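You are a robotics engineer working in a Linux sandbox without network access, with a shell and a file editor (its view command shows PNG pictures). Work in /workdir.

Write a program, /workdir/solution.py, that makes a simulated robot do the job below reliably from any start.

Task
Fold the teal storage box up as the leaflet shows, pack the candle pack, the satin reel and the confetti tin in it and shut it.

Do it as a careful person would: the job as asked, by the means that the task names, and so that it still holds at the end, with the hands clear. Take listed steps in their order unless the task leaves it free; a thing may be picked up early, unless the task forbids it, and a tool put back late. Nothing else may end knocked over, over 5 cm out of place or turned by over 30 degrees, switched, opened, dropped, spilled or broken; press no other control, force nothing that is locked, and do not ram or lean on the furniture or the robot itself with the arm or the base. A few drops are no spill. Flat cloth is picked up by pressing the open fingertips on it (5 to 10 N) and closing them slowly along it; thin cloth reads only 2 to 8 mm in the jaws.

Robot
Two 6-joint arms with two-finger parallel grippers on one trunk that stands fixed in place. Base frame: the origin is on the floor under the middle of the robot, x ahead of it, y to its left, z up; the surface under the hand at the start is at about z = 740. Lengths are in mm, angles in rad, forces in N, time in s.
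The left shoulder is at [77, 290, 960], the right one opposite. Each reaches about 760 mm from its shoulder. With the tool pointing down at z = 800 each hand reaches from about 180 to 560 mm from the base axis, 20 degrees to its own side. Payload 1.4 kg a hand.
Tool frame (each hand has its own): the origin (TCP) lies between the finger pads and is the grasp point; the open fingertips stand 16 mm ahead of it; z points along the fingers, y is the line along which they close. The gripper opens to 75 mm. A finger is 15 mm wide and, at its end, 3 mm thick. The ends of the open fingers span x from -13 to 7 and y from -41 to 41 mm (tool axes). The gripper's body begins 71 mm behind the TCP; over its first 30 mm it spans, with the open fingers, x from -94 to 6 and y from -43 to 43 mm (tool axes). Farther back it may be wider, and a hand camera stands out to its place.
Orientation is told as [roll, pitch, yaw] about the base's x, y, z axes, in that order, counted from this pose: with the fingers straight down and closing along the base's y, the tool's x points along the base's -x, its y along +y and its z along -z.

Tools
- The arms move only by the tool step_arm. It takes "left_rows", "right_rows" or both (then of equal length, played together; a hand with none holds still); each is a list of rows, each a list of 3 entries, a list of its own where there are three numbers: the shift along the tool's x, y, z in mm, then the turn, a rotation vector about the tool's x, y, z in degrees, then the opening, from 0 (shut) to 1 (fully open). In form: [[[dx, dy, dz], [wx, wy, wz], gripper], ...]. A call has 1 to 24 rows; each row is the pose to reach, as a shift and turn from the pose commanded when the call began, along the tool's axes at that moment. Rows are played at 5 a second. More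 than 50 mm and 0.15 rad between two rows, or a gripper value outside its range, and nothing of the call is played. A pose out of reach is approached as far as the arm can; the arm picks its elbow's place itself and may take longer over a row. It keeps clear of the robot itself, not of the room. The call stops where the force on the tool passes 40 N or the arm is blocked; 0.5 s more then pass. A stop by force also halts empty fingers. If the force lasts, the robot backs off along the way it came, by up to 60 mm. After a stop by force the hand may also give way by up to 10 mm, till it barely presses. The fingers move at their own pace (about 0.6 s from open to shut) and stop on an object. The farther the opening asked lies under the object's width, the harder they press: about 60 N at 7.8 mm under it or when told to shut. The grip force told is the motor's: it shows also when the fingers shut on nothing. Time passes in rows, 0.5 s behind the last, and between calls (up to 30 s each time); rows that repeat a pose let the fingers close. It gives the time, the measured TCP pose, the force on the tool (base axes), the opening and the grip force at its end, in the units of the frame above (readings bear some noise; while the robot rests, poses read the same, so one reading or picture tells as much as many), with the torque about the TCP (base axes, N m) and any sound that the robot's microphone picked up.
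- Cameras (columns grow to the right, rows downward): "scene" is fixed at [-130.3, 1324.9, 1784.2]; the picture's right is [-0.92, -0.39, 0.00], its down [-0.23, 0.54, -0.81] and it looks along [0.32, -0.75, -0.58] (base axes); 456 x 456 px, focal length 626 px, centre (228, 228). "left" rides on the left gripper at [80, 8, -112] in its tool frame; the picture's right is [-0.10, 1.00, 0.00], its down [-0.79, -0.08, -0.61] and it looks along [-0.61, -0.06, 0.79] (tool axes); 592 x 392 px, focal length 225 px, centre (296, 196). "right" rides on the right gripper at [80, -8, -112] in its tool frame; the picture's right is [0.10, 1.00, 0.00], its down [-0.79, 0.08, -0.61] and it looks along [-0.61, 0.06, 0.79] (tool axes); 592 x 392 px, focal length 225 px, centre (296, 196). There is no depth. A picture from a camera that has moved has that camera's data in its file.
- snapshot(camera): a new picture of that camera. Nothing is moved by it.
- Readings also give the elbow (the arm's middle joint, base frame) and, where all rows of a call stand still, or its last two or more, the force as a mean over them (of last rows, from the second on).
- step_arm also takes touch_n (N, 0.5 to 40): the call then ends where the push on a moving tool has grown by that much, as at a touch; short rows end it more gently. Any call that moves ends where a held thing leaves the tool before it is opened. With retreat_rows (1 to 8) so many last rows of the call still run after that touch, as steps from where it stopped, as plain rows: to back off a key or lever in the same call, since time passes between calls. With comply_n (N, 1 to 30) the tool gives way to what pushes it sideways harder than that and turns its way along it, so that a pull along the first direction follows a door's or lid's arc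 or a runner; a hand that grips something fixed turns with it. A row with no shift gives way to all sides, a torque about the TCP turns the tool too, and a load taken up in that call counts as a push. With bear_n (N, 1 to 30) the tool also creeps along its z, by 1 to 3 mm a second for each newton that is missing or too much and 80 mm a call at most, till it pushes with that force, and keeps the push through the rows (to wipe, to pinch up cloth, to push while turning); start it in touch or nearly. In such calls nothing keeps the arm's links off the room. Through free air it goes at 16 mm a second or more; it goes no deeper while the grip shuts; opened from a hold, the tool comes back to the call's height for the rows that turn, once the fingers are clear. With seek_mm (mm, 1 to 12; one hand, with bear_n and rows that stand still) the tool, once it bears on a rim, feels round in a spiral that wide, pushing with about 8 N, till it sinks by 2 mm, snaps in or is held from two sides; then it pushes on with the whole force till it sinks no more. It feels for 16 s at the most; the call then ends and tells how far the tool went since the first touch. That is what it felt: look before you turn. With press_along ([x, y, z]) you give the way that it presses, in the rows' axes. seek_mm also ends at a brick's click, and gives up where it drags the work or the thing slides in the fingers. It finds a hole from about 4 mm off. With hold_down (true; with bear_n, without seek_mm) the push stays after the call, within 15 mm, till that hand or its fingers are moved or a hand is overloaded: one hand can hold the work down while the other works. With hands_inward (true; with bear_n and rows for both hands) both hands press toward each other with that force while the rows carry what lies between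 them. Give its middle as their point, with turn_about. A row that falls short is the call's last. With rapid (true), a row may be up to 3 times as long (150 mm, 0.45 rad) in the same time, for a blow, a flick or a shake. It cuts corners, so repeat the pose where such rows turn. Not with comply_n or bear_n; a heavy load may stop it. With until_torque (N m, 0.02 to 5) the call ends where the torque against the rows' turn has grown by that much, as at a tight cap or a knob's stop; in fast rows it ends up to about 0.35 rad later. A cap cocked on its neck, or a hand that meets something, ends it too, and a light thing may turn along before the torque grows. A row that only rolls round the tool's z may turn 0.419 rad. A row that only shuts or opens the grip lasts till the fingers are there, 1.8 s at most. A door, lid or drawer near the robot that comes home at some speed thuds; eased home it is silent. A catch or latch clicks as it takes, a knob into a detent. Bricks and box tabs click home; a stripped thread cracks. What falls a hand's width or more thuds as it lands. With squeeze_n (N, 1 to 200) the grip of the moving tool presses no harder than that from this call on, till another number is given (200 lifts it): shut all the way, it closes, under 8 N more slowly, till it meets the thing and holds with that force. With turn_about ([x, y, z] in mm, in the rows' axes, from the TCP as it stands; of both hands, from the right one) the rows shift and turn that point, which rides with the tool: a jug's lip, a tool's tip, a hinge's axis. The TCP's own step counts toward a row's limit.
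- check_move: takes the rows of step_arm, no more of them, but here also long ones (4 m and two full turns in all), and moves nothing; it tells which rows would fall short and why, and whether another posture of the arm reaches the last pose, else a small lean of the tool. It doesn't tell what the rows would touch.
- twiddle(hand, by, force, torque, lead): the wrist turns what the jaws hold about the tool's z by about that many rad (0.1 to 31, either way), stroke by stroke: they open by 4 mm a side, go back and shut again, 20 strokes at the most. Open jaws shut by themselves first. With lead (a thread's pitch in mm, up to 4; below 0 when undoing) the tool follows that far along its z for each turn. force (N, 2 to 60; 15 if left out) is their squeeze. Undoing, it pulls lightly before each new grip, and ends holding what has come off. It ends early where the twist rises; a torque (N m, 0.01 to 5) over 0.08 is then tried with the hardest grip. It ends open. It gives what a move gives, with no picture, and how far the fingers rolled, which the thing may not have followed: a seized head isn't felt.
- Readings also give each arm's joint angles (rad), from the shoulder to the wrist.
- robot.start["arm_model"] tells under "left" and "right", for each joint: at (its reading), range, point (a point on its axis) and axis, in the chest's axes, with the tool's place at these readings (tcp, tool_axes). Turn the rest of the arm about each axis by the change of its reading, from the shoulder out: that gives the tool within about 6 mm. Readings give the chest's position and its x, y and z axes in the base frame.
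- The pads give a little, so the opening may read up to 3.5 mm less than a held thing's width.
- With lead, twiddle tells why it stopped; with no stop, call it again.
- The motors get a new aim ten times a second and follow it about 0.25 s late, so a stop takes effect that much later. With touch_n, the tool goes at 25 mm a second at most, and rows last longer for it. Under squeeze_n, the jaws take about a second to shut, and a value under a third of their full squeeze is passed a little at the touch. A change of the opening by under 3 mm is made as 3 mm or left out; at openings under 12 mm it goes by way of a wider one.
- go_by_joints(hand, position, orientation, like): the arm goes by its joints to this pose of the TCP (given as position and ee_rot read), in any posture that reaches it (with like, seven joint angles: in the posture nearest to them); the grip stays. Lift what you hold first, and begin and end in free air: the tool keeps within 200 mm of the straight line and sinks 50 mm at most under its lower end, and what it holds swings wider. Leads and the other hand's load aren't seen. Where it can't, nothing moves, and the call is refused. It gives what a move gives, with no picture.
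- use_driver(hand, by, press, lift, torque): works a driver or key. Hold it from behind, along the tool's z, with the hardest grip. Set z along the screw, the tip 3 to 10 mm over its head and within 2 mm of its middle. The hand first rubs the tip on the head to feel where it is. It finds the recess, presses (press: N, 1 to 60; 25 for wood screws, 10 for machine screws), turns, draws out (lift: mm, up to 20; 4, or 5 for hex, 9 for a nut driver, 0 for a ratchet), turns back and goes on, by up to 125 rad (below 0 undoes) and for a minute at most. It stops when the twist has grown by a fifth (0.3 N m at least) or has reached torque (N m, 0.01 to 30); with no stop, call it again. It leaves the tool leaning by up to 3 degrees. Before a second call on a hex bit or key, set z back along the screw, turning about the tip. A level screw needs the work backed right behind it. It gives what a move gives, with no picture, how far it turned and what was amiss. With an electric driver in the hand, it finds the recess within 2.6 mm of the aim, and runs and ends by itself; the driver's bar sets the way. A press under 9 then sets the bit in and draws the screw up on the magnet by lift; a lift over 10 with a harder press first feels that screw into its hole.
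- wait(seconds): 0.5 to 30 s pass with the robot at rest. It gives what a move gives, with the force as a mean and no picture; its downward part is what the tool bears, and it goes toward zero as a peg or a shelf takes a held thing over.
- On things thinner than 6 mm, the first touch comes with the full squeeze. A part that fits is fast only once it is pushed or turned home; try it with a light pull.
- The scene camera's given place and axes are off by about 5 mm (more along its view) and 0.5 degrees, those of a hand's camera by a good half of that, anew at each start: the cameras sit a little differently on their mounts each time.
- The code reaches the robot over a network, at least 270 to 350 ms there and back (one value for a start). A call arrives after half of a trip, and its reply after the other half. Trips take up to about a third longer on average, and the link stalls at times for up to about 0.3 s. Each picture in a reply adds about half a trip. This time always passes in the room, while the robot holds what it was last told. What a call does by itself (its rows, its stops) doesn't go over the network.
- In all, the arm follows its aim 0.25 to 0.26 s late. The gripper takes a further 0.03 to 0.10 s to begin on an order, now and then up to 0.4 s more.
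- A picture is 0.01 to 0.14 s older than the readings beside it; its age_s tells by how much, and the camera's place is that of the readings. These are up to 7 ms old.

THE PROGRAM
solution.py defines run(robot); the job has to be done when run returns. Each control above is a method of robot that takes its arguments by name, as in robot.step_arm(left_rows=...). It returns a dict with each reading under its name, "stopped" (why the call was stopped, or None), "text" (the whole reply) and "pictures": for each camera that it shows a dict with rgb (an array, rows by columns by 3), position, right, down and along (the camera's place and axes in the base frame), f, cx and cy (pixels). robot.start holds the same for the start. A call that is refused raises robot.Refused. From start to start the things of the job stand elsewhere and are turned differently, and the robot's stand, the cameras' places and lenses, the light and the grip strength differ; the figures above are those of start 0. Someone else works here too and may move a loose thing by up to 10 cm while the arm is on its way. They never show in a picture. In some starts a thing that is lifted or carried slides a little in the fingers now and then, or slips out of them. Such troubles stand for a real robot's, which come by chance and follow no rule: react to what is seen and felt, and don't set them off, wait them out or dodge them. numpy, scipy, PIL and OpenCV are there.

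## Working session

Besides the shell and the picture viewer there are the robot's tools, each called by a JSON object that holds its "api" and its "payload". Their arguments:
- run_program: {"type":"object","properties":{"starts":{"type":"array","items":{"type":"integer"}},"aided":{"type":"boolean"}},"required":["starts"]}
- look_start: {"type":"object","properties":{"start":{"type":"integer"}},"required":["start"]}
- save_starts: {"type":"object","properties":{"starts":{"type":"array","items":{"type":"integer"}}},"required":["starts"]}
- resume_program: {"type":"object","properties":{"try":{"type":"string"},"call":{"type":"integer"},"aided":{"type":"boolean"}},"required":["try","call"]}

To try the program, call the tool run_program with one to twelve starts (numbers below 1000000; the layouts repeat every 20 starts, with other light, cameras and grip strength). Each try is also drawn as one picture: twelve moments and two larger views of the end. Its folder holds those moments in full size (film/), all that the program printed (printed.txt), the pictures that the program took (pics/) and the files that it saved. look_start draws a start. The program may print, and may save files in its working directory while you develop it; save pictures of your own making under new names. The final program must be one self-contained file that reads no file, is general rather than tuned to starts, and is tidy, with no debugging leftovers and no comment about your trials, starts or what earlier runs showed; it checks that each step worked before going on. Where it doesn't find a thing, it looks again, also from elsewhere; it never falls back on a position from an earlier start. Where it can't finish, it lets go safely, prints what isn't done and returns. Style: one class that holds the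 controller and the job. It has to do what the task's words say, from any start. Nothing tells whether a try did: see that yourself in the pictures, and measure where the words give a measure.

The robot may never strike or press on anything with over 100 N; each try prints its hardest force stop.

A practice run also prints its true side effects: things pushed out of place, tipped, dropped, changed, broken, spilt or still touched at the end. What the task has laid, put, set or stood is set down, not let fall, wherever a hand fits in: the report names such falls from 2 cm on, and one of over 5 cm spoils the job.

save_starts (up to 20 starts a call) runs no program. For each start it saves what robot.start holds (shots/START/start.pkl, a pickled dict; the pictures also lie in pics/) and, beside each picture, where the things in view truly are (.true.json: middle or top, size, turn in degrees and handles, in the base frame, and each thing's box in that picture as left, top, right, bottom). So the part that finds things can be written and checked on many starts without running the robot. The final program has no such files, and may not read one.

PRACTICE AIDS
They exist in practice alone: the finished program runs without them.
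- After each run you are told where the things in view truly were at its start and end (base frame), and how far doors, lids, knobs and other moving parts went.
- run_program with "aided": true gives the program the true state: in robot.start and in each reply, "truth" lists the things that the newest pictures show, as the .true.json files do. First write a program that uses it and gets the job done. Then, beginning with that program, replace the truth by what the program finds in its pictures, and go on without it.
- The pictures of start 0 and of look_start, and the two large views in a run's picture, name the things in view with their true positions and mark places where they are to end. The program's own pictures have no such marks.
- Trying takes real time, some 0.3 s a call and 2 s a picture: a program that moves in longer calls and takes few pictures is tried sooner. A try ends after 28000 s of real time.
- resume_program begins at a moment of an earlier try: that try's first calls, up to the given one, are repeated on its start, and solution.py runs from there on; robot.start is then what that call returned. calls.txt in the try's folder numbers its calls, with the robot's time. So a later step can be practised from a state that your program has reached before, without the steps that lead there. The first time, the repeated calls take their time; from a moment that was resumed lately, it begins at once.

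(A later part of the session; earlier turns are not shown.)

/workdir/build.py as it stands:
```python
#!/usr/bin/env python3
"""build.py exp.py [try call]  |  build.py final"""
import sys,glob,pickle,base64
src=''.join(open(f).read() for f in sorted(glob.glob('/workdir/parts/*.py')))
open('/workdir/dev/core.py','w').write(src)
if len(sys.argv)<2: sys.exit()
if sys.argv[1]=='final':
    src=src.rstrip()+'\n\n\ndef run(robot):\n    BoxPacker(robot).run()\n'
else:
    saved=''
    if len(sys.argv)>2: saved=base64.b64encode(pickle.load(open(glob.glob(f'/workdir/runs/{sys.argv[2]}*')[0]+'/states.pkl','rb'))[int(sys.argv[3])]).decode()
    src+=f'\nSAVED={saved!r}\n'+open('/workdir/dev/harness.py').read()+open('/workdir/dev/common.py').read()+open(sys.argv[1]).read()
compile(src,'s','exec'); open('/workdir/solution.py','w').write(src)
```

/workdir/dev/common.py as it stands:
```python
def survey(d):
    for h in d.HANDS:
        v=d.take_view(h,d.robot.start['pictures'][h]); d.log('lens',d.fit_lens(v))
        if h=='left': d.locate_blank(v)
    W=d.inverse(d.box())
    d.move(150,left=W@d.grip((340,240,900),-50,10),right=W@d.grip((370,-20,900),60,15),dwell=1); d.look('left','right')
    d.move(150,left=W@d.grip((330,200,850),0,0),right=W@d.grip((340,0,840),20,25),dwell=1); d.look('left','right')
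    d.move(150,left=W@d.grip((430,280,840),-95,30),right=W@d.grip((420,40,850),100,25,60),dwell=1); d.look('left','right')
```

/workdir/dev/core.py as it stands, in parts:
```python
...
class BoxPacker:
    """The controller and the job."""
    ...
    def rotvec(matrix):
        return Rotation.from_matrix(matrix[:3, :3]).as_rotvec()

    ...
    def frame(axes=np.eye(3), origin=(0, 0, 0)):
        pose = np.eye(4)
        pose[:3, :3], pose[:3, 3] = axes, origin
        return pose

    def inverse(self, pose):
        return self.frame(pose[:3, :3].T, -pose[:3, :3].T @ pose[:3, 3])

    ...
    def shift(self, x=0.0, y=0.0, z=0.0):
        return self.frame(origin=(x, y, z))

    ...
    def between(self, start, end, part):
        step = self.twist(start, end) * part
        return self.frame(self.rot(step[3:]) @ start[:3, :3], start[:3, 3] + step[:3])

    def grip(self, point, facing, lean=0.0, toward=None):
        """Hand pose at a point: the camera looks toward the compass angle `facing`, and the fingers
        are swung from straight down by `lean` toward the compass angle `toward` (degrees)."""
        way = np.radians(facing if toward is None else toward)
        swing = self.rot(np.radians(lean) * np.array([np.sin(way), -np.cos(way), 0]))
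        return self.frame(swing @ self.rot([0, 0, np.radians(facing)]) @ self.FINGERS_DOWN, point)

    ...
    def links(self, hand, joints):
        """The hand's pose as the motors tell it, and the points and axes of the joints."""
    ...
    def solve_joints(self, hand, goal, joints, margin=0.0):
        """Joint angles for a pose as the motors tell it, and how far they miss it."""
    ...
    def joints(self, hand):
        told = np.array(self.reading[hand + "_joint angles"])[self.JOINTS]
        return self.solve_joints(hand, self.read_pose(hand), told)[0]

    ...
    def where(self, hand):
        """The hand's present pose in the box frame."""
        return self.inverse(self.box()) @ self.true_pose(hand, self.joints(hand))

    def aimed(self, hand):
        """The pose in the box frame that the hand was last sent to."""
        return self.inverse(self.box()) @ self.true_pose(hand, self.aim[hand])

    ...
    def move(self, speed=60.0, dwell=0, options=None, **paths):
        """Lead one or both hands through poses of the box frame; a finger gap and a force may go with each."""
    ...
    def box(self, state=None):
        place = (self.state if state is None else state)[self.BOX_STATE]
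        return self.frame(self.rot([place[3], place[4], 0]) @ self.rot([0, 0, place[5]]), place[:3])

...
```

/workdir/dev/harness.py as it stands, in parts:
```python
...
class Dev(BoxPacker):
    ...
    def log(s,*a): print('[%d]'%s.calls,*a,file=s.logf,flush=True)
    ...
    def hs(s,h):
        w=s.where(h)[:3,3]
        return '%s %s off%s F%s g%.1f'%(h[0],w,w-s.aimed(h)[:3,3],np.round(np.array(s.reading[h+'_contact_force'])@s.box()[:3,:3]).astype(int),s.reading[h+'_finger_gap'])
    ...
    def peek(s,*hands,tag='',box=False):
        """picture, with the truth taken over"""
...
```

{"api": "resume_program", "payload": {"try": "013_start2", "call": 12, "aided": true}}

```text
start 2: the program ran to its end; ended at 47 s after 16 calls; force stops 0; side effects: box right side is still touched; picture: runs/015_start2/film.png
truly, at the start (base frame, mm): teal storage box middle [401.0, 171.0, 741.0], turned -90.0 degrees; candle pack middle [532.0, -176.0, 753.0], turned -81.0 degrees; teal storage box inside top [405.0, 171.0, 743.0], turned -90.0 degrees; satin reel middle [438.0, -186.0, 754.0], turned -94.0 degrees; confetti tin middle [358.0, -194.0, 754.0], turned -74.0 degrees; teal storage box front wall middle [314.0, 170.0, 741.0], turned to 0.0 degrees (shut 90.0, open 0.0); teal storage box right front ear middle [316.0, 55.0, 741.0], turned to -0.0 degrees (shut 90.0, open 0.0); teal storage box right outer wall middle [402.0, 47.0, 741.0], turned to -0.0 degrees (shut 90.0, open 0.0); teal storage box right wall top middle [402.0, 13.0, 741.0], turned to 0.0 degrees (shut 90.0, open 0.0); teal storage box left front ear middle [315.0, 285.0, 741.0], turned to -0.0 degrees (shut 90.0, open 0.0); teal storage box right inner wall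 middle [402.0, -21.0, 741.0], turned to 0.0 degrees (shut 90.0, open 0.0); teal storage box back wall middle [488.0, 171.0, 741.0], turned to -0.0 degrees (shut 90.0, open 0.0); teal storage box right back ear middle [487.0, 56.0, 741.0], turned to 0.0 degrees (shut 90.0, open 0.0); teal storage box left outer wall middle [400.0, 295.0, 741.0], turned to -0.0 degrees (shut 90.0, open 0.0); parts tray middle [453.0, -184.0, 745.0], turned -84.0 degrees; teal storage box left wall top middle [400.0, 328.0, 741.0], turned to 0.0 degrees (shut 90.0, open 0.0)
truly, at the end (base frame, mm): teal storage box middle [402.0, 174.0, 741.0], turned -89.0 degrees; candle pack middle [532.0, -176.0, 753.0], turned -81.0 degrees; teal storage box inside top [406.0, 174.0, 743.0], turned -89.0 degrees; satin reel middle [438.0, -186.0, 754.0], turned -94.0 degrees; confetti tin middle [358.0, -194.0, 754.0], turned -74.0 degrees; teal storage box right wall top middle [404.0, 16.0, 741.0], turned to 0.8 degrees (shut 90.0, open 0.0); teal storage box right outer wall middle [404.0, 50.0, 741.0], turned to -0.1 degrees (shut 90.0, open 0.0); teal storage box right inner wall middle [404.0, -17.0, 742.0], turned to -0.0 degrees (shut 90.0, open 0.0); teal storage box right front ear middle [318.0, 58.0, 742.0], turned to 0.0 degrees (shut 90.0, open 0.0); teal storage box left front ear middle [316.0, 288.0, 742.0], turned to -0.0 degrees (shut 90.0, open 0.0); teal storage box front wall middle [316.0, 173.0, 742.0], turned to 0.0 degrees (shut 90.0, open 0.0); teal storage box right back ear middle [489.0, 60.0, 741.0], turned to 0.0 degrees (shut 90.0, open 0.0); teal storage box left outer wall middle [401.0, 298.0, 741.0], turned to -0.0 degrees (shut 90.0, open 0.0); teal storage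 box left wall top middle [401.0, 332.0, 741.0], turned to -0.0 degrees (shut 90.0, open 0.0); teal storage box left inner wall middle [400.0, 365.0, 741.0], turned to 0.0 degrees (shut 90.0, open 0.0); teal storage box back wall middle [490.0, 175.0, 741.0], turned to 0.0 degrees (shut 90.0, open 0.0)
truly, parts that move: teal storage box front wall turns from 90 (shut) to 0 (open) degrees: 0 at the start, 0 to 0 on the way, 0 at the end; teal storage box right front ear turns from 90 (shut) to 0 (open) degrees: -0 at the start, -0 to -0 on the way, 0 at the end; teal storage box right outer wall turns from 90 (shut) to 0 (open) degrees: -0 at the start, -0.1 to -0 on the way, -0.1 at the end; teal storage box right wall top turns from 90 (shut) to 0 (open) degrees: 0 at the start, 0 to 0.8 on the way, 0.8 at the end; teal storage box left front ear turns from 90 (shut) to 0 (open) degrees: -0 at the start, -0 to -0 on the way, -0 at the end; teal storage box right inner wall turns from 90 (shut) to 0 (open) degrees: 0 at the start, 0 to 0 on the way, -0 at the end; teal storage box back wall turns from 90 (shut) to 0 (open) degrees: -0 at the start, -0 to -0 on the way, 0 at the end; teal storage box right back ear turns from 90 (shut) to 0 (open) degrees: 0 at the start, 0 to 0 on the way, 0 at the end
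```

```bash
cd /workdir && ./L 0
```

```text
/workdir/runs/015_start2
[14] l [ -72.7 -119.4    1.9] off[-2.7 -3.5  0.3] F[ 0 -2 10] g20.5 r [136.6 -13.    1.9] off[ 1.6 -3.   1.9] F[ 2 -1 18] g59.3
[17]  box 402,174,742 y-89 t0 | l [ -74.9 -116.7    2. ] off[-4.9 -8.9 -0. ] F[-1 -9 12] g20.8 | r [136.1 -13.5   1.9] off[ 1.1 -3.5  1.9] F[ 3 -1 18] g59.3
[20]  box 402,174,741 y-89 t0 | l [-58.6 -80.8  32. ] off[11.4 23.4  8.5] F[ 1  0 -1] g20.3 | r [135.9 -13.5   2.2] off[ 0.9 -3.5  2.2] F[ 2 -2 19] g59.3
[23]  box 402,174,741 y-89 t0 | l [-66.8 -84.   47.7] off[3.2 6.  1.9] F[ 1  0 -3] g20.3 | r [135.9 -13.5   2.2] off[ 0.9 -3.5  2.2] F[ 2 -2 19] g59.3
[26] free box 402,174,741 y-89 t0 | l [-70.1 -96.9  52.5] off[-0.1 -0.6  0.4] F[ 1  2 -1] g20.3 | r [135.9 -13.5   2.2] off[ 0.9 -3.5  2.2] F[ 3 -2 18] g59.3
[28] wait box 402,174,741 y-89 t0 | l [-70.1 -97.4  52.4] off[-0.1 -1.1  0.3] F[0 2 0] g20.3
[28] end 46.7 cpu 1
```

```bash
cd /workdir && cat > tmp/jj.py <<'E'
import pickle,glob,sys,numpy as np
sys.path.insert(0,'/workdir/dev'); from core import BoxPacker
np.set_printoptions(precision=1,suppress=True,linewidth=200)
for run in sys.argv[2:]:
    S=pickle.load(open(glob.glob(f'/workdir/runs/{run}*/states.pkl')[0],'rb')); last=None
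    for k,v in S.items():
        b=BoxPacker.__new__(BoxPacker); b.__dict__.update(pickle.loads(v)); b.reading=b.last_reading
        if 'out of reach' in b.reading['text'] or b.reading['time_s']==last or k==0: continue
        last=b.reading['time_s']; h=sys.argv[1]
        q=b.joints(h); qc=b.solve_joints(h,b.commanded[h],q)[0]
        pose,P,A=b.links(h,q); tcp=(pose@b.shift(z=-16))[:3,3]
        tau=np.cross(A,tcp-P)@np.array(b.reading[h+'_contact_force'])/1000+A@np.array(b.reading[h+'_torque'])
        print(run,k,'cmd-q',((qc-q)*1000).round().astype(int),'aim-q',((b.aim[h]-q)*1000).round().astype(int),'drag',b.drag[h].round().astype(int),'tau',-tau,b.reading[h+'_contact_force'])
E
python3 tmp/jj.py left 013 014 015
```

```text
013 1 cmd-q [ -5 -17  14 -14  -8  -8] aim-q [-1 -2  4 -5  0 -1] drag [-1 -1  1 -1 -1 -1] tau [-0.2  0.3  0.9  0.5  0.1 -0. ] [2.2, -1.3, 1.0]
013 4 cmd-q [ 3  9 -7  0  6  9] aim-q [-1 -6  3  1 -3  2] drag [ 1  1 -1  0  1  1] tau [-0.1 -0.4 -1.6 -1.1  0.1  0.1] [-4.5, 1.3, 0.1]
013 7 cmd-q [-5  8 -4  3 -7 -7] aim-q [-1 -7  6 -5  1  0] drag [-1  1 -1  1 -1 -1] tau [-0.7 -0.5 -2.2 -1.6  0.2 -0.3] [-6.6, -1.9, 0.6]
013 11 cmd-q [ 1 12  3 -7  8  3] aim-q [-3 -3 -6  2 -1 -4] drag [ 1  1  1 -1  1  1] tau [ 0.1  0.2 -0.3 -0.3 -0.  -0. ] [-1.0, 0.6, 1.8]
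013 13 cmd-q [  3  41  16 -13 -26   6] aim-q [-1  0 -9 -1  8 -4] drag [ 1  1  1 -1  1  1] tau [ 0.2  2.4  1.4 -0.3 -0.3  0.1] [0.8, 0.5, 11.0]
013 15 cmd-q [  3  40  17 -13 -26   6] aim-q [-1 -2 -7  0  8 -3] drag [ 1  1  1 -1  1  1] tau [ 0.1  2.6  1.1 -0.3 -0.6 -0. ] [-1.0, 0.7, 11.5]
013 18 cmd-q [ -5  38  -3 -45 -32 -17] aim-q [-1 -4 -5 -9  4 -4] drag [-1  1 -1  1 -1 -1] tau [ 0.1  1.9 -0.3 -1.2 -0.2 -0.4] [-3.8, 0.9, 9.4]
013 21 cmd-q [  -4   39  -10 -105  -18  -28] aim-q [  0  -4  -7 -12   4  -3] drag [-1  1 -1  1 -1 -1] tau [-0.1  1.6 -0.3 -1.5 -0.1 -0.3] [-2.2, 0.2, 7.7]
013 24 cmd-q [   4    7   13 -123  -12  -13] aim-q [  0  -5  -3 -12   9  -2] drag [ 1 -1  1 -1 -1  1] tau [ 0.   2.3  2.   0.2 -0.3  0.1] [4.4, -1.0, 5.4]
013 27 cmd-q [   4    9   10 -119  -12  -13] aim-q [ 0 -3 -6 -8 10 -2] drag [ 1 -1  1 -1 -1  1] tau [ 0.1  1.7  1.1 -0.3 -0.2 -0.1] [2.0, -0.4, 5.2]
014 12 cmd-q [ 1 12  3 -7  8  3] aim-q [-3 -3 -6  2 -1 -4] drag [ 1  1  1 -1  1  1] tau [ 0.1  0.2 -0.3 -0.3 -0.  -0. ] [-1.0, 0.6, 1.8]
014 13 cmd-q [ 2 15  1 -7  9  1] aim-q [-2  0 -9  2  0 -5] drag [ 1  1 -1 -1  1 -1] tau [-0.2  0.3  0.  -0.2  0.   0. ] [-0.7, -0.4, 1.9]
014 14 cmd-q [ 2 12 -9 -6  7 -2] aim-q [-1 -3  5  2 -2  8] drag [ 1 -1  1 -1  1  1] tau [ 0.1 -0.3 -1.  -0.6 -0.  -0.1] [-2.2, 1.2, 0.7]
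014 15 cmd-q [  2 -16   9  -5   7   9] aim-q [-2  1 -3  3 -1 -2] drag [ 1 -1  1 -1  1  1] tau [-0.1 -0.   0.7  0.5  0.1  0.1] [2.0, -1.0, -1.8]
014 16 cmd-q [ -1  26   2 -24   3   3] aim-q [ -5  11  -7 -15  -5  -4] drag [ 1  1  1 -1  1  1] tau [ 0.3  1.5 -0.  -0.8 -0.3 -0.1] [-1.8, 1.7, 8.8]
014 17 cmd-q [ -2  16   9  -1 -34   5] aim-q [-6  4 -9 -6  0 -5] drag [ 1 -1  0  1  1  1] tau [ 0.2  1.   0.7 -0.1 -0.2  0.1] [0.9, 0.6, 4.4]
014 19 cmd-q [ -1  17   8   0 -30   4] aim-q [ -5   5 -10  -5   4  -6] drag [ 1 -1  0  1  1  1] tau [ 0.   1.1  0.3 -0.3 -0.2  0. ] [-0.8, 0.4, 5.5]
014 22 cmd-q [ -3  41  -1 -34 -41 -14] aim-q [ 1 -1 -3  3 -5  0] drag [-1  1 -1  1 -1 -1] tau [ 0.4  1.5 -0.3 -1.  -0.5 -0.3] [-2.7, 2.0, 7.8]
014 25 cmd-q [  -3   42   -2 -100  -29  -26] aim-q [ 1  0  1 -7 -8 -1] drag [-1  1 -1  1 -1 -1] tau [ 0.1  1.8 -0.7 -1.8 -0.2 -0.4] [-3.7, 1.5, 9.0]
014 28 cmd-q [   3   16   13 -111  -23  -12] aim-q [-1  4 -2  0 -2 -1] drag [ 1 -1  1 -1 -1  1] tau [ 0.4  2.7  1.8 -0.2 -0.4 -0.1] [3.5, 0.1, 7.8]
014 31 cmd-q [   3   16   12 -111  -23  -12] aim-q [-1  5 -3  0 -2 -1] drag [ 1 -1  1 -1 -1  1] tau [ 0.1  2.3  1.3 -0.4 -0.2 -0.1] [2.2, -0.4, 7.1]
015 12 cmd-q [ 1 12  3 -7  8  3] aim-q [-3 -3 -6  2 -1 -4] drag [ 1  1  1 -1  1  1] tau [ 0.1  0.2 -0.3 -0.3 -0.  -0. ] [-1.0, 0.6, 1.8]
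015 13 cmd-q [ 0  9 -1 -5  6  5] aim-q [ -4  -6 -11   4  -3  -2] drag [ 1  1  1 -1  1  1] tau [ 0.   0.3  0.4  0.1 -0.   0. ] [0.8, -0.1, 0.8]
015 14 cmd-q [  2  21   5 -22   3   4] aim-q [ -2   6  -5 -13  -5  -3] drag [ 1  1  1 -1  1  1] tau [-0.2  1.6  0.5 -0.3 -0.3 -0. ] [-2.4, -0.4, 10.5]
015 15 cmd-q [ -10   16  -31 -106   17  -23] aim-q [ -2   8  -2 -43   1   0] drag [-1  1 -1  1 -1 -1] tau [-0.5  0.8 -2.  -1.7  0.  -0.2] [-9.1, 0.6, 12.3]
015 18 cmd-q [ -5 -13  -9  12   2  -5] aim-q [ 2  7 16 69 -9 16] drag [-1 -1 -1  1 -1 -1] tau [-0.1 -0.3 -0.1  0.   0.2 -0.1] [0.1, -0.7, -1.4]
015 21 cmd-q [ -6  -9 -14  13  -9  -7] aim-q [ 0  5 -1 26 -1  4] drag [-1 -1 -1  1 -1 -1] tau [-0.3 -0.5 -0.2  0.1  0.3 -0.1] [0.1, -1.3, -2.6]
015 24 cmd-q [  6 -10   7   8   8   6] aim-q [ 2  5 -2 -1  4 -1] drag [ 1 -1  1  1  0  1] tau [-0.2  0.1  0.8  0.6  0.2  0.1] [2.3, -1.4, -1.4]
015 27 cmd-q [  3 -10   6   7   5   6] aim-q [-1  5 -3 -1  1 -1] drag [ 1 -1  1  1  0  1] tau [ 0.1  0.3  0.6  0.3 -0.1  0.1] [1.5, -0.2, 0.3]
```

```bash
cd /workdir && cat > tmp/kp.py <<'E'
import pickle,glob,sys,numpy as np
sys.path.insert(0,'dev'); from core import BoxPacker
np.set_printoptions(precision=2,suppress=True,linewidth=200)
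for h in ('left','right'):
  X=[];Y=[]
  for f in sorted(glob.glob('runs/*/states.pkl')):
    if f<'runs/010': continue
    S=pickle.load(open(f,'rb')); last=None
    for k,v in S.items():
        b=BoxPacker.__new__(BoxPacker); b.__dict__.update(pickle.loads(v)); b.reading=b.last_reading
        if 'out of reach' in b.reading['text'] or b.reading['time_s']==last or k==0: continue
        last=b.reading['time_s']
        q=b.joints(h); qc=b.solve_joints(h,b.commanded[h],q)[0]
        pose,P,A=b.links(h,q); tcp=(pose@b.shift(z=-16))[:3,3]
        JT=np.c_[np.cross(A,tcp-P)/1000,A]; M=-np.linalg.inv(JT)
        X.append(np.c_[M*(qc-q),M*b.drag[h],M]);Y.append(np.r_[b.reading[h+'_contact_force'],b.reading[h+'_torque']])
  X=np.array(X);Y=np.array(Y)
  for n in (6,12,18):
   for sl in (slice(0,3),slice(3,6)):
    A=X[:,sl,:n].reshape(-1,n); y=Y[:,sl].ravel(); p=np.linalg.lstsq(A,y,rcond=None)[0]; print(h,len(X),p,np.std(A@p-y).round(2),np.std(y).round(2))
E
python3 tmp/kp.py
```

```text
left 49 [45.44 53.12 29.47 12.65 -1.77  2.39] 1.36 3.81
left 49 [-8.44  2.86  3.81  0.31  0.87  2.83] 0.09 0.1
left 49 [47.47 60.64 30.32 12.94 -7.28  2.65 -0.17 -0.2   0.07 -0.1   0.13  0.12] 1.25 3.81
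left 49 [-18.58   5.19   3.65   0.54   0.3    2.01   0.06  -0.09   0.04  -0.01   0.04   0.  ] 0.08 0.1
left 49 [38.06 57.02 30.24 12.68 20.    7.16 -0.11 -0.19  0.09 -0.12 -0.03  0.13  0.69 -0.51 -0.62 -0.63  0.4  -0.74] 1.22 3.81
left 49 [-15.78   5.59   5.23   0.55  -0.07   3.     0.03  -0.09   0.02  -0.01   0.04   0.     0.17   0.05  -0.16  -0.16  -0.12  -0.  ] 0.08 0.1
right 49 [43.9  56.41 45.67 -4.2  -7.7   2.33] 1.29 4.38
right 49 [16.48 -1.29  2.36  1.02 -1.46  2.2 ] 0.06 0.07
right 49 [ 64.87  58.17  32.23  -9.31 -19.95  -6.64  -0.01  -0.27   0.18   0.2   -0.09   0.03] 1.25 4.38
right 49 [27.44 -3.8   0.37  0.84 -0.7   5.1  -0.16  0.05  0.    0.01  0.05 -0.02] 0.05 0.07
right 49 [ 47.74  67.14  46.93  -2.54 -10.75 -19.49   0.13  -0.34   0.07  -0.16  -3.84   0.81  -6.11   5.31   5.5    5.11  -0.86   6.65] 1.13 4.38
right 49 [31.09 -3.36 -1.42  0.1  -0.38  4.89 -0.18  0.06  0.02  0.03  0.02 -0.01  0.34  0.31  0.48  0.29 -0.14  0.04] 0.05 0.07
```

```bash
cd /workdir && cat > tmp/kp.py <<'E'
import pickle,glob,sys,numpy as np
sys.path.insert(0,'dev'); from core import BoxPacker
np.set_printoptions(precision=2,suppress=True,linewidth=200)
for h in ('left','right'):
  D=[]
  for f in sorted(glob.glob('runs/*/states.pkl')):
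    if f<'runs/010': continue
    S=pickle.load(open(f,'rb')); last=None
    for k,v in S.items():
        b=BoxPacker.__new__(BoxPacker); b.__dict__.update(pickle.loads(v)); b.reading=b.last_reading
        if 'out of reach' in b.reading['text'] or b.reading['time_s']==last or k==0: continue
        last=b.reading['time_s']
        q=b.joints(h); qc=b.solve_joints(h,b.commanded[h],q)[0]
        pose,P,A=b.links(h,q); tcp=(pose@b.shift(z=-16))[:3,3]
        D.append((np.c_[np.cross(A,tcp-P)/1000,A],qc-q,np.r_[b.reading[h+'_contact_force'],b.reading[h+'_torque']]))
  res=[]
  for L in (.01,.03,.05,.1,.15,.2,.3):
   for lam in (1e-3,.01,.02,.03,.05,.1):
    X=[];Y=[]
    for JT,dq,w in D:
        W=np.array([1,1,1,L,L,L]); A=JT*W; M=-W[:,None]*np.linalg.solve(A.T@A+lam**2*np.eye(6),A.T)
        X.append((M*dq)/np.array([1,1,1,.05,.05,.05])[:,None]); Y.append(w/np.array([1,1,1,.05,.05,.05]))
    A=np.vstack(X); y=np.ravel(Y); p=np.linalg.lstsq(A,y,rcond=None)[0]; res.append((np.std(A@p-y),L,lam,p))
  for r in sorted(res,key=lambda r:r[0])[:3]: print(h,r)
E
python3 tmp/kp.py
```

```text
left (np.float64(1.6676259433879645), 0.01, 0.02, array([34.98, 58.94, 80.15, 12.36,  7.65, 21.92]))
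left (np.float64(1.6799221013471801), 0.01, 0.03, array([36.52, 60.35, 99.94, 12.66, 12.21, 34.67]))
left (np.float64(1.7222116727832397), 0.03, 0.05, array([35.92, 61.01, 67.27, 12.63,  6.34, 19.13]))
right (np.float64(1.360263016311056), 0.01, 0.05, array([ 27.47,  71.32,  94.26, -11.21,  12.21,  68.79]))
right (np.float64(1.3614320022220536), 0.03, 0.1, array([35.82, 77.71, 89.57, -8.51,  9.67, 50.92]))
right (np.float64(1.367000688138173), 0.01, 0.03, array([32.27, 70.05, 88.17, -6.2 , 10.02, 43.41]))
```

```bash
cd /workdir && cat > dev/e1.py <<'E'
def experiment(d):
    A=np.array
    d.stiction['left']=A([3,11,6,7,7,5])*1e-3
    def B(roll,gap,dz=0,fz=-10):
        return (d.grip((-55,Y,2.0+dz),0,-(roll-2.0),90)@d.shift(y=-G/2),gap,A([0,0,fz]))
    S=lambda dz,gap,fz:(d.grip((-55,y0,1.4+dz),0,2.0,90),gap,A([0,0,fz]))
    y0=-82.5
    for k in range(3):
        d.move(20,left=[S(6,75,0),S(-3,75,0)]); d.log(d.hs('left'))
        e=d.where('left')[1,3]+82.5
        if abs(e)<1.5: break
        y0-=e
    d.move(20,left=S(-2,75,-8)); d.peek('left')
    d.move(60,left=S(-2,40,-8),dwell=5,options=dict(squeeze_n=8)); d.peek('left','right')
    G=d.reading['left_finger_gap'];Y=d.where('left')[1,3]+G/2; d.log(Y,d.reading['left_gripper_force'])
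    d.move(15,left=[B(8,40),B(15,40)]); d.peek('left','right')
    d.move(25,left=[B(25,40),B(35,40)]); d.peek('left','right')
    d.move(25,left=[B(35,75)]); d.peek('left','right',tag='open')
    d.reading=d.robot.wait(seconds=10); d.peek('left',tag='wait')
E
./build.py dev/e1.py 013 12
```

```text
(no output)
```

{"api": "resume_program", "payload": {"try": "013_start2", "call": 12, "aided": true}}

```text
start 2: the program ran to its end; ended at 55 s after 17 calls; force stops 0; side effects: box is still touched; box front is still touched; picture: runs/016_start2/film.png
truly, at the start (base frame, mm): teal storage box middle [401.0, 171.0, 741.0], turned -90.0 degrees; candle pack middle [532.0, -176.0, 753.0], turned -81.0 degrees; teal storage box inside top [405.0, 171.0, 743.0], turned -90.0 degrees; satin reel middle [438.0, -186.0, 754.0], turned -94.0 degrees; confetti tin middle [358.0, -194.0, 754.0], turned -74.0 degrees; teal storage box front wall middle [314.0, 170.0, 741.0], turned to 0.0 degrees (shut 90.0, open 0.0); teal storage box right front ear middle [316.0, 55.0, 741.0], turned to -0.0 degrees (shut 90.0, open 0.0); teal storage box right outer wall middle [402.0, 47.0, 741.0], turned to -0.0 degrees (shut 90.0, open 0.0); teal storage box right wall top middle [402.0, 13.0, 741.0], turned to 0.0 degrees (shut 90.0, open 0.0); teal storage box left front ear middle [315.0, 285.0, 741.0], turned to -0.0 degrees (shut 90.0, open 0.0); teal storage box right inner wall middle [402.0, -21.0, 741.0], turned to 0.0 degrees (shut 90.0, open 0.0); teal storage box back wall middle [488.0, 171.0, 741.0], turned to -0.0 degrees (shut 90.0, open 0.0); teal storage box right back ear middle [487.0, 56.0, 741.0], turned to 0.0 degrees (shut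 90.0, open 0.0); teal storage box left outer wall middle [400.0, 295.0, 741.0], turned to -0.0 degrees (shut 90.0, open 0.0); parts tray middle [453.0, -184.0, 745.0], turned -84.0 degrees; teal storage box left wall top middle [400.0, 328.0, 741.0], turned to 0.0 degrees (shut 90.0, open 0.0)
truly, at the end (base frame, mm): teal storage box middle [403.0, 170.0, 742.0], turned -90.0 degrees; candle pack middle [532.0, -176.0, 753.0], turned -81.0 degrees; teal storage box inside top [407.0, 170.0, 743.0], turned -90.0 degrees; confetti tin middle [358.0, -194.0, 754.0], turned -74.0 degrees; teal storage box front wall middle [317.0, 170.0, 748.0], turned to 12.2 degrees (shut 90.0, open 0.0); teal storage box left front ear middle [317.0, 285.0, 748.0], turned to 0.0 degrees (shut 90.0, open 0.0); teal storage box right inner wall middle [404.0, -21.0, 742.0], turned to -0.0 degrees (shut 90.0, open 0.0); teal storage box right wall top middle [403.0, 12.0, 742.0], turned to -0.0 degrees (shut 90.0, open 0.0); teal storage box left outer wall middle [402.0, 294.0, 742.0], turned to 0.1 degrees (shut 90.0, open 0.0); teal storage box right outer wall middle [403.0, 46.0, 742.0], turned to 0.0 degrees (shut 90.0, open 0.0); teal storage box right front ear middle [318.0, 55.0, 748.0], turned to -0.0 degrees (shut 90.0, open 0.0); teal storage box left wall top middle [402.0, 328.0, 742.0], turned to -0.0 degrees (shut 90.0, open 0.0); teal storage box right back ear middle [489.0, 56.0, 742.0], turned to 0.0 degrees (shut 90.0, open 0.0); teal storage box left inner wall middle [402.0, 361.0, 742.0], turned to -0.0 degrees (shut 90.0, open 0.0); parts tray middle [453.0, -184.0, 745.0], turned -84.0 degrees; teal storage box back wall middle [490.0, 170.0, 742.0], turned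 to -0.1 degrees (shut 90.0, open 0.0)
truly, parts that move: teal storage box front wall turns from 90 (shut) to 0 (open) degrees: 0 at the start, 0 to 34.2 on the way, 12.2 at the end; teal storage box right front ear turns from 90 (shut) to 0 (open) degrees: -0 at the start, -0 to -0 on the way, -0 at the end; teal storage box right outer wall turns from 90 (shut) to 0 (open) degrees: -0 at the start, -0 to -0 on the way, 0 at the end; teal storage box right wall top turns from 90 (shut) to 0 (open) degrees: 0 at the start, 0 to 0 on the way, -0 at the end; teal storage box left front ear turns from 90 (shut) to 0 (open) degrees: -0 at the start, -0 to -0 on the way, 0 at the end; teal storage box right inner wall turns from 90 (shut) to 0 (open) degrees: 0 at the start, 0 to 0 on the way, -0 at the end; teal storage box back wall turns from 90 (shut) to 0 (open) degrees: -0 at the start, -0.1 to -0 on the way, -0.1 at the end; teal storage box right back ear turns from 90 (shut) to 0 (open) degrees: 0 at the start, 0 to 0 on the way, 0 at the end
```

```bash
cd /workdir && ./L 0
```

```text
/workdir/runs/016_start2
[13] l [-55.  -83.6   0.3] off[ 0.  -1.   1.9] F[1 0 5] g74.9
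[15]  box 401,171,741 y-90 t0 | l [-53.8 -84.4   0.2] off[ 1.2 -1.9  0.8] F[-1  1  7] g74.9
[18]  box 403,170,742 y-90 t0 | l [-53.9 -87.3   0.1] off[ 1.1 -4.8  0.7] F[1 0 8] g57.7 | r [200.4 -21.3  59.7] off[ 0.4 -1.1 -0.3] F[-2  2 -1] g59.3
[18] -58.483325794684696 8.0
[21]  box 403,170,741 y-90 t0 F=14 | l [-54.9 -86.4   7.8] off[ 0.1  0.2 -0.7] F[ 1 -5 11] g57.5 | r [200.6 -21.4  59.7] off[ 0.6 -1.2 -0.3] F[-2  3  0] g59.3
[24]  box 403,170,741 y-90 t0 F=34 | l [-55.5 -81.4  17.9] off[-0.5  1.3  0.1] F[-1 -5 11] g57.5 | r [200.7 -21.4  59.8] off[ 0.7 -1.2 -0.2] F[-1  3  0] g59.3
[27] open box 403,170,742 y-90 t0 F=12 | l [-55.4 -87.9  23. ] off[-0.4 -5.3  5.3] F[ 1 -1 12] g74.4 | r [200.8 -21.4  59.8] off[ 0.8 -1.2 -0.2] F[-2  3  0] g59.3
[29] wait box 403,170,742 y-90 t0 F=12 | l [-55.4 -87.8  23. ] off[-0.4 -5.2  5.3] F[ 1 -3 12] g74.4
[29] end 54.4 cpu 1
```

```bash
cd /workdir && cat > dev/e1.py <<'E'
def experiment(d):
    A=np.array
    def P(r,a,F=0,lean=20,over=10,g=40):
        a=np.radians(a); u=A([0,-np.cos(a),np.sin(a)])
        return (d.grip(A([-70,-56.5,1])+r*u,0,lean,90)@d.shift(y=g/2,z=over),g,-F*u)
    H=lambda z,f=0:(d.grip((145,10,z),180,45),60,A([0,0,-f]))
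    d.move(40,left=[d.shift(z=25)@d.aimed('left')],right=H(20),options=dict(squeeze_n=200)); d.peek('left',box=True)
    d.move(40,left=[P(72,25,over=0),P(70,12)],right=[H(0),H(0,12)]); d.peek('left')
    d.move(20,left=[P(61,12,1),P(61,20,3),P(61,35,3),P(61,50,2),P(61,60,1)]); d.peek('left',box=True)
    d.move(30,left=[P(64,45),P(66,30)]); d.peek('left',tag='free')
    prev=30
    for top in(90,115,140):
        d.move(30,left=[P(60,a,2*(a<60),20-max(a-60,0)/2,12) for a in np.arange(top,prev,-10)[::-1]]); d.peek('left',tag=top)
        prev=top-65
        d.move(40,left=[P(63,a,0,20-max(a-60,0)/2,12) for a in np.arange(prev,top,10)[::-1]]); d.peek('left',tag='back')
    d.reading=d.robot.wait(seconds=20); d.peek('left',tag='wait')
E
./build.py dev/e1.py 016 29; tail -3 runs/016_start2/calls.txt
```

```text
27 43.3 s snapshot
28 54.4 s wait
29 54.7 s snapshot
```

{"api": "resume_program", "payload": {"try": "016_start2", "call": 29, "aided": true}}

```text
start 2: the program ran to its end; ended at 119 s after 22 calls; force stops 0; side effects: box right side is still touched; picture: runs/017_start2/film.png
truly, at the start (base frame, mm): teal storage box middle [401.0, 171.0, 741.0], turned -90.0 degrees; candle pack middle [532.0, -176.0, 753.0], turned -81.0 degrees; teal storage box inside top [405.0, 171.0, 743.0], turned -90.0 degrees; satin reel middle [438.0, -186.0, 754.0], turned -94.0 degrees; confetti tin middle [358.0, -194.0, 754.0], turned -74.0 degrees; teal storage box front wall middle [314.0, 170.0, 741.0], turned to 0.0 degrees (shut 90.0, open 0.0); teal storage box right front ear middle [316.0, 55.0, 741.0], turned to -0.0 degrees (shut 90.0, open 0.0); teal storage box right outer wall middle [402.0, 47.0, 741.0], turned to -0.0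 degrees (shut 90.0, open 0.0); teal storage box right wall top middle [402.0, 13.0, 741.0], turned to 0.0 degrees (shut 90.0, open 0.0); teal storage box left front ear middle [315.0, 285.0, 741.0], turned to -0.0 degrees (shut 90.0, open 0.0); teal storage box right inner wall middle [402.0, -21.0, 741.0], turned to 0.0 degrees (shut 90.0, open 0.0); teal storage box back wall middle [488.0, 171.0, 741.0], turned to -0.0 degrees (shut 90.0, open 0.0); teal storage box right back ear middle [487.0, 56.0, 741.0], turned to 0.0 degrees (shut 90.0, open 0.0); teal storage box left outer wall middle [400.0, 295.0, 741.0], turned to -0.0 degrees (shut 90.0, open 0.0); parts tray middle [453.0, -184.0, 745.0], turned -84.0 degrees; teal storage box left wall top middle [400.0, 328.0, 741.0], turned to 0.0 degrees (shut 90.0, open 0.0)
truly, at the end (base frame, mm): teal storage box middle [413.0, 174.0, 742.0], turned -92.0 degrees; candle pack middle [532.0, -176.0, 753.0], turned -81.0 degrees; teal storage box inside top [417.0, 173.0, 743.0], turned -92.0 degrees; teal storage box right wall top middle [407.0, 16.0, 742.0], turned to 1.8 degrees (shut 90.0, open 0.0); teal storage box right outer wall middle [409.0, 50.0, 741.0], turned to -0.1 degrees (shut 90.0, open 0.0); teal storage box right inner wall middle [406.0, -17.0, 742.0], turned to -0.0 degrees (shut 90.0, open 0.0); teal storage box left front ear middle [333.0, 292.0, 748.0], turned to -0.0 degrees (shut 90.0, open 0.0); teal storage box right back ear middle [495.0, 55.0, 742.0], turned to 1.2 degrees (shut 90.0, open 0.0); teal storage box front wall middle [328.0, 177.0, 748.0], turned to 13.3 degrees (shut 90.0, open 0.0); teal storage box right front ear middle [324.0, 62.0, 749.0], turned to 1.3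 degrees (shut 90.0, open 0.0); teal storage box left outer wall middle [418.0, 297.0, 742.0], turned to 0.0 degrees (shut 90.0, open 0.0); teal storage box left wall top middle [419.0, 331.0, 742.0], turned to -0.0 degrees (shut 90.0, open 0.0); teal storage box left inner wall middle [421.0, 365.0, 742.0], turned to -0.0 degrees (shut 90.0, open 0.0); teal storage box left back ear middle [503.0, 285.0, 742.0], turned to -0.0 degrees (shut 90.0, open 0.0); teal storage box right lid wing middle [582.0, 63.0, 742.0], turned to 1.3 degrees (shut 90.0, open 0.0); teal storage box back wall middle [501.0, 170.0, 741.0], turned to 0.0 degrees (shut 90.0, open 0.0)
truly, parts that move: teal storage box front wall turns from 90 (shut) to 0 (open) degrees: 0 at the start, 0 to 34.2 on the way, 13.3 at the end; teal storage box right front ear turns from 90 (shut) to 0 (open) degrees: -0 at the start, -0 to 2.2 on the way, 1.3 at the end; teal storage box right outer wall turns from 90 (shut) to 0 (open) degrees: -0 at the start, -0.1 to 4.8 on the way, -0.1 at the end; teal storage box right wall top turns from 90 (shut) to 0 (open) degrees: 0 at the start, 0 to 2.7 on the way, 1.8 at the end; teal storage box left front ear turns from 90 (shut) to 0 (open) degrees: -0 at the start, -0 to -0 on the way, -0 at the end; teal storage box right inner wall turns from 90 (shut) to 0 (open) degrees: 0 at the start, 0 to 0 on the way, -0 at the end; teal storage box back wall turns from 90 (shut) to 0 (open) degrees: -0 at the start, -0.1 to 0.3 on the way, 0 at the end; teal storage box right back ear turns from 90 (shut) to 0 (open) degrees: 0 at the start, 0 to 4 on the way, 1.2 at the end
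```

```bash
cd /workdir && ./L 0
```

```text
/workdir/runs/017_start2
[31]  box 405,170,742 y-90 t0 F=12 | l [-54.3 -88.6  40.3] off[ 0.9 -1.1 -2.4] F[ 1  2 -3] g74.9
[33]  box 406,171,742 y-90 t0 F=12 | l [ -70.6 -103.8   12.4] off[-0.6 -1.  -0.6] F[1 0 3] g39.8
[35]  box 413,172,756 y-92 t7 F=21 Rbe=4 Rfe=2 Ro=4 Rt=2 Rw=2 | l [-68.3 -92.2  41.6] off[ -2.9 -17.1  -9.6] F[-1 -4 -1] g40.0
[37] free box 413,174,742 y-92 t0 F=14 Rbe=1 Rfe=1 Rt=1 Rw=1 | l [-69.9 -93.5  29.9] off[ 0.1 -2.1 -1.5] F[1 1 1] g39.8
[39] 90 box 413,174,742 y-92 t0 F=14 Rbe=1 Rfe=1 Rt=1 | l [-70.8 -36.5  50.1] off[-0.8 -1.  -0.7] F[ 0 -3  1] g39.8
[41] back box 413,174,742 y-92 t0 F=13 Rbe=1 Rfe=1 Rt=1 Rw=1 | l [-70.3 -91.   22.8] off[-0.3 -0.3 -0.4] F[-1  1  2] g39.8
[43] 115 box 413,174,742 y-92 t0 F=13 Rbe=1 Rfe=1 Rt=1 | l [-70.1 -14.5  40.6] off[-0.1 -1.6 -0.2] F[-1 -4  1] g39.8
[45] back box 413,174,742 y-92 t0 F=13 Rbe=1 Rfe=1 Rt=1 Rw=1 | l [-70.7 -73.7  45.2] off[-0.7  0.4  0.4] F[-1  3 -1] g39.8
[47] 140 box 413,174,742 y-92 t0 F=13 Rbe=1 Rfe=1 Rt=1 | l [-69.5   3.5  22.3] off[ 0.5 -0.6  0.8] F[-1 -7  1] g39.8
[49] back box 413,174,742 y-92 t0 F=13 Rbe=1 Rfe=1 Rt=1 Rw=1 | l [-69.3 -50.4  54.7] off[0.7 0.2 0.2] F[1 5 0] g39.8
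[51] wait box 413,174,742 y-92 t0 F=13 Rbe=1 Rfe=1 Rt=1 Rw=1 | l [-69.6 -51.1  54.5] off[ 0.4 -0.4  0.1] F[ 1  1 -1] g39.8
[51] end 118.4 cpu 1
```

```bash
cd /workdir && cat > dev/e2.py <<'E'
def experiment(d):
    import re
    rs=np.random.RandomState(1); U=rs.uniform; out=[]
    d.state[d.BOX_STATE]=(400,145,740,0,0,-np.pi/2)
    R=d.robot._r
    def probe(h,goal):
        a=d.commanded[h]; g=d.box()@goal; q=d.joints(h); rows=[];qs=[];ps=[]
        o=d.inverse(a@d.shift(z=-16))
        mid=d.frame(g[:3,:3],a[:3,3])
        for p in [d.between(a,mid,t) for t in (.33,.66,1)]+[d.between(mid,g,t) for t in np.linspace(0,1,22)[1:]]:
            q,m=d.solve_joints(h,p,q,0.03)
            if m>1: break
            s=o@p@d.shift(z=-16); rows.append([s[:3,3].tolist(),np.degrees(d.rotvec(s)).tolist(),d.gap[h]/75]); qs.append(q); ps.append(p)
        if len(rows)<18: return 0
        t=R.check_move(**{h+'_rows':rows})['text']
        out.append(dict(hand=h,qs=qs,ps=ps,text=t,q={k:d.joints(k) for k in d.HANDS},gap=dict(d.gap))); return 1
    d.move(200,right=d.grip((330,-20,200),150,20))
    n=0
    while n<16:
        g=d.grip((U(-20,100),U(-40,60),U(70,110)),U(-20,200),U(0,45),U(-20,140))
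        try: d.move(200,left=(g,rs.choice([0,75])))
        except RuntimeError as e: continue
        n+=1; k=0; c=d.aimed('left')[:3,3]
        while k<25: k+=probe('right',d.grip(c+(U(-30,0),U(-110,110),U(-70,70)),U(60,300),U(10,70),U(120,220)))
        k=0
        while k<5: k+=probe('left',d.grip((U(-150,80),U(-240,-190),U(0,120)),U(-20,200),U(0,60),U(0,160)))
    pickle.dump(out,open('probe.pkl','wb'))
E
./build.py dev/e2.py
```

```text
(no output)
```

{"api": "run_program", "payload": {"starts": [2], "aided": true}}

```text
start 2: the program ran to its end; ended at 243 s after 498 calls; force stops 0; side effects: none; picture: runs/018_start2/film.png
truly, at the start (base frame, mm): teal storage box middle [401.0, 171.0, 741.0], turned -90.0 degrees; candle pack middle [532.0, -176.0, 753.0], turned -81.0 degrees; teal storage box inside top [405.0, 171.0, 743.0], turned -90.0 degrees; satin reel middle [438.0, -186.0, 754.0], turned -94.0 degrees; confetti tin middle [358.0, -194.0, 754.0], turned -74.0 degrees; teal storage box front wall middle [314.0, 170.0, 741.0], turned to 0.0 degrees (shut 90.0, open 0.0); teal storage box right front ear middle [316.0, 55.0, 741.0], turned to -0.0 degrees (shut 90.0, open 0.0); teal storage box right outer wall middle [402.0, 47.0, 741.0], turned to -0.0 degrees (shut 90.0, open 0.0); teal storage box right wall top middle [402.0, 13.0, 741.0], turned to 0.0 degrees (shut 90.0, open 0.0); teal storage box left front ear middle [315.0, 285.0, 741.0], turned to -0.0 degrees (shut 90.0, open 0.0); teal storage box right inner wall middle [402.0, -21.0, 741.0], turned to 0.0 degrees (shut 90.0, open 0.0); teal storage box back wall middle [488.0, 171.0, 741.0], turned to -0.0 degrees (shut 90.0, open 0.0); teal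 storage box right back ear middle [487.0, 56.0, 741.0], turned to 0.0 degrees (shut 90.0, open 0.0); teal storage box left outer wall middle [400.0, 295.0, 741.0], turned to -0.0 degrees (shut 90.0, open 0.0); parts tray middle [453.0, -184.0, 745.0], turned -84.0 degrees; teal storage box left wall top middle [400.0, 328.0, 741.0], turned to 0.0 degrees (shut 90.0, open 0.0)
truly, at the end (base frame, mm): teal storage box middle [401.0, 171.0, 741.0], turned -90.0 degrees; candle pack middle [532.0, -176.0, 753.0], turned -81.0 degrees; teal storage box inside top [405.0, 171.0, 743.0], turned -90.0 degrees; satin reel middle [438.0, -186.0, 754.0], turned -94.0 degrees; confetti tin middle [358.0, -194.0, 754.0], turned -74.0 degrees; teal storage box right back ear middle [487.0, 56.0, 741.0], turned to 0.0 degrees (shut 90.0, open 0.0); teal storage box right outer wall middle [402.0, 47.0, 741.0], turned to -0.0 degrees (shut 90.0, open 0.0); teal storage box back wall middle [488.0, 171.0, 741.0], turned to -0.0 degrees (shut 90.0, open 0.0); teal storage box right wall top middle [402.0, 13.0, 741.0], turned to 0.0 degrees (shut 90.0, open 0.0); teal storage box right inner wall middle [402.0, -21.0, 741.0], turned to 0.0 degrees (shut 90.0, open 0.0); teal storage box right front ear middle [316.0, 55.0, 741.0], turned to -0.0 degrees (shut 90.0, open 0.0); teal storage box right lid wing middle [575.0, 67.0, 741.0], turned to 0.0 degrees (shut 90.0, open 0.0); teal storage box front wall middle [314.0, 170.0, 741.0], turned to 0.0 degrees (shut 90.0, open 0.0); teal storage box lid middle [573.0, 172.0, 741.0], turned to -0.0 degrees (shut 90.0, open 0.0); teal storage box left back ear middle [486.0, 286.0, 741.0], turned to 0.0 degrees (shut 90.0, open 0.0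); parts tray middle [453.0, -184.0, 745.0], turned -84.0 degrees
truly, parts that move: teal storage box front wall turns from 90 (shut) to 0 (open) degrees: 0 at the start, 0 to 0 on the way, 0 at the end; teal storage box right front ear turns from 90 (shut) to 0 (open) degrees: -0 at the start, -0 to -0 on the way, -0 at the end; teal storage box right outer wall turns from 90 (shut) to 0 (open) degrees: -0 at the start, -0 to -0 on the way, -0 at the end; teal storage box right wall top turns from 90 (shut) to 0 (open) degrees: 0 at the start, 0 to 0 on the way, 0 at the end; teal storage box left front ear turns from 90 (shut) to 0 (open) degrees: -0 at the start, -0 to -0 on the way, -0 at the end; teal storage box right inner wall turns from 90 (shut) to 0 (open) degrees: 0 at the start, 0 to 0 on the way, 0 at the end; teal storage box back wall turns from 90 (shut) to 0 (open) degrees: -0 at the start, -0 to -0 on the way, -0 at the end; teal storage box right back ear turns from 90 (shut) to 0 (open) degrees: 0 at the start, 0 to 0 on the way, 0 at the end
```

```bash
cd /workdir; ./L 0; python3 -c "
import pickle,re,collections
o=pickle.load(open('runs/018_start2/probe.pkl','rb'))
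print(collections.Counter(re.sub(r'[\d., ]+',' ',x['text']) for x in o)); print(o[0]['text'])"
```

```text
/workdir/runs/018_start2
[18] end 230.8 cpu 24
Counter({'every row is in reach': 203, 'right hand would fall short: row (row : the arm would meet the other arm; short by mm and rad; no clear posture reaches the last pose from here)': 72, 'right hand would fall short: row (row : the arm would meet the other arm; short by mm and rad; no clear posture reaches the last pose from here; it does with the tool turned by [ ] rad about the base axes)': 49, "left hand would fall short: row (row : the arm would meet the robot's body; short by mm and rad; no clear posture reaches the last pose from here)": 46, 'right hand would fall short: row (row : the arm would meet the other arm; short by mm and rad; no clear posture reaches the last pose from here; it does with the tool turned by [ - - ] rad about the base axes)': 42, 'right hand would fall short: row (row : the arm would meet the other arm; short by mm and rad; no clear posture reaches the last pose from here; it does with the tool turned by [ - ] rad about the base axes)': 27, 'right hand would fall short: row (row : the arm would meet the other arm; short by mm and rad; no clear posture reaches the last pose from here; it does with the tool turned by [- - - ] rad about the base axes)': 18, "left hand would fall short: row (row : the arm would meet the robot's body; short by mm and rad; no clear posture reaches the last pose from here; it does with the tool turned by [- - ] rad about the base axes)": 11, "left hand would fall short: row (row : the arm would meet the robot's body; short by mm and rad; no clear posture reaches the last pose from here; it does with the tool turned by [ - ] rad about the base axes)": 4, "left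 hand would fall short: row (row : the arm would meet the robot's body; short by mm and rad; no clear posture reaches the last pose from here; it does with the tool turned by [- ] rad about the base axes)": 2, 'left hand would fall short: row (row : the arm would meet the other arm; short by mm and rad; no clear posture reaches the last pose from here)': 2, 'right hand would fall short: row (row : the arm would meet the other arm; short by mm and rad; another posture of the arm reaches the last pose)': 2, "right hand would fall short: row (row : the arm would meet the robot's body; short by mm and rad; no clear posture reaches the last pose from here; it does with the tool turned by [- - ] rad about the base axes)": 1, "left hand would fall short: row (row : the arm would meet the robot's body; short by mm and rad; no clear posture reaches the last pose from here; it does with the tool turned by [ ] rad about the base axes)": 1})
right hand would fall short: row 17, 18, 19, 20, 21, 22, 23, 24 (row 17: the arm would meet the other arm; short by 4.0 mm and 0.0 rad; no clear posture reaches the last pose from here; it does with the tool turned by [0.454, -0.262, 0.07] rad about the base axes)
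```

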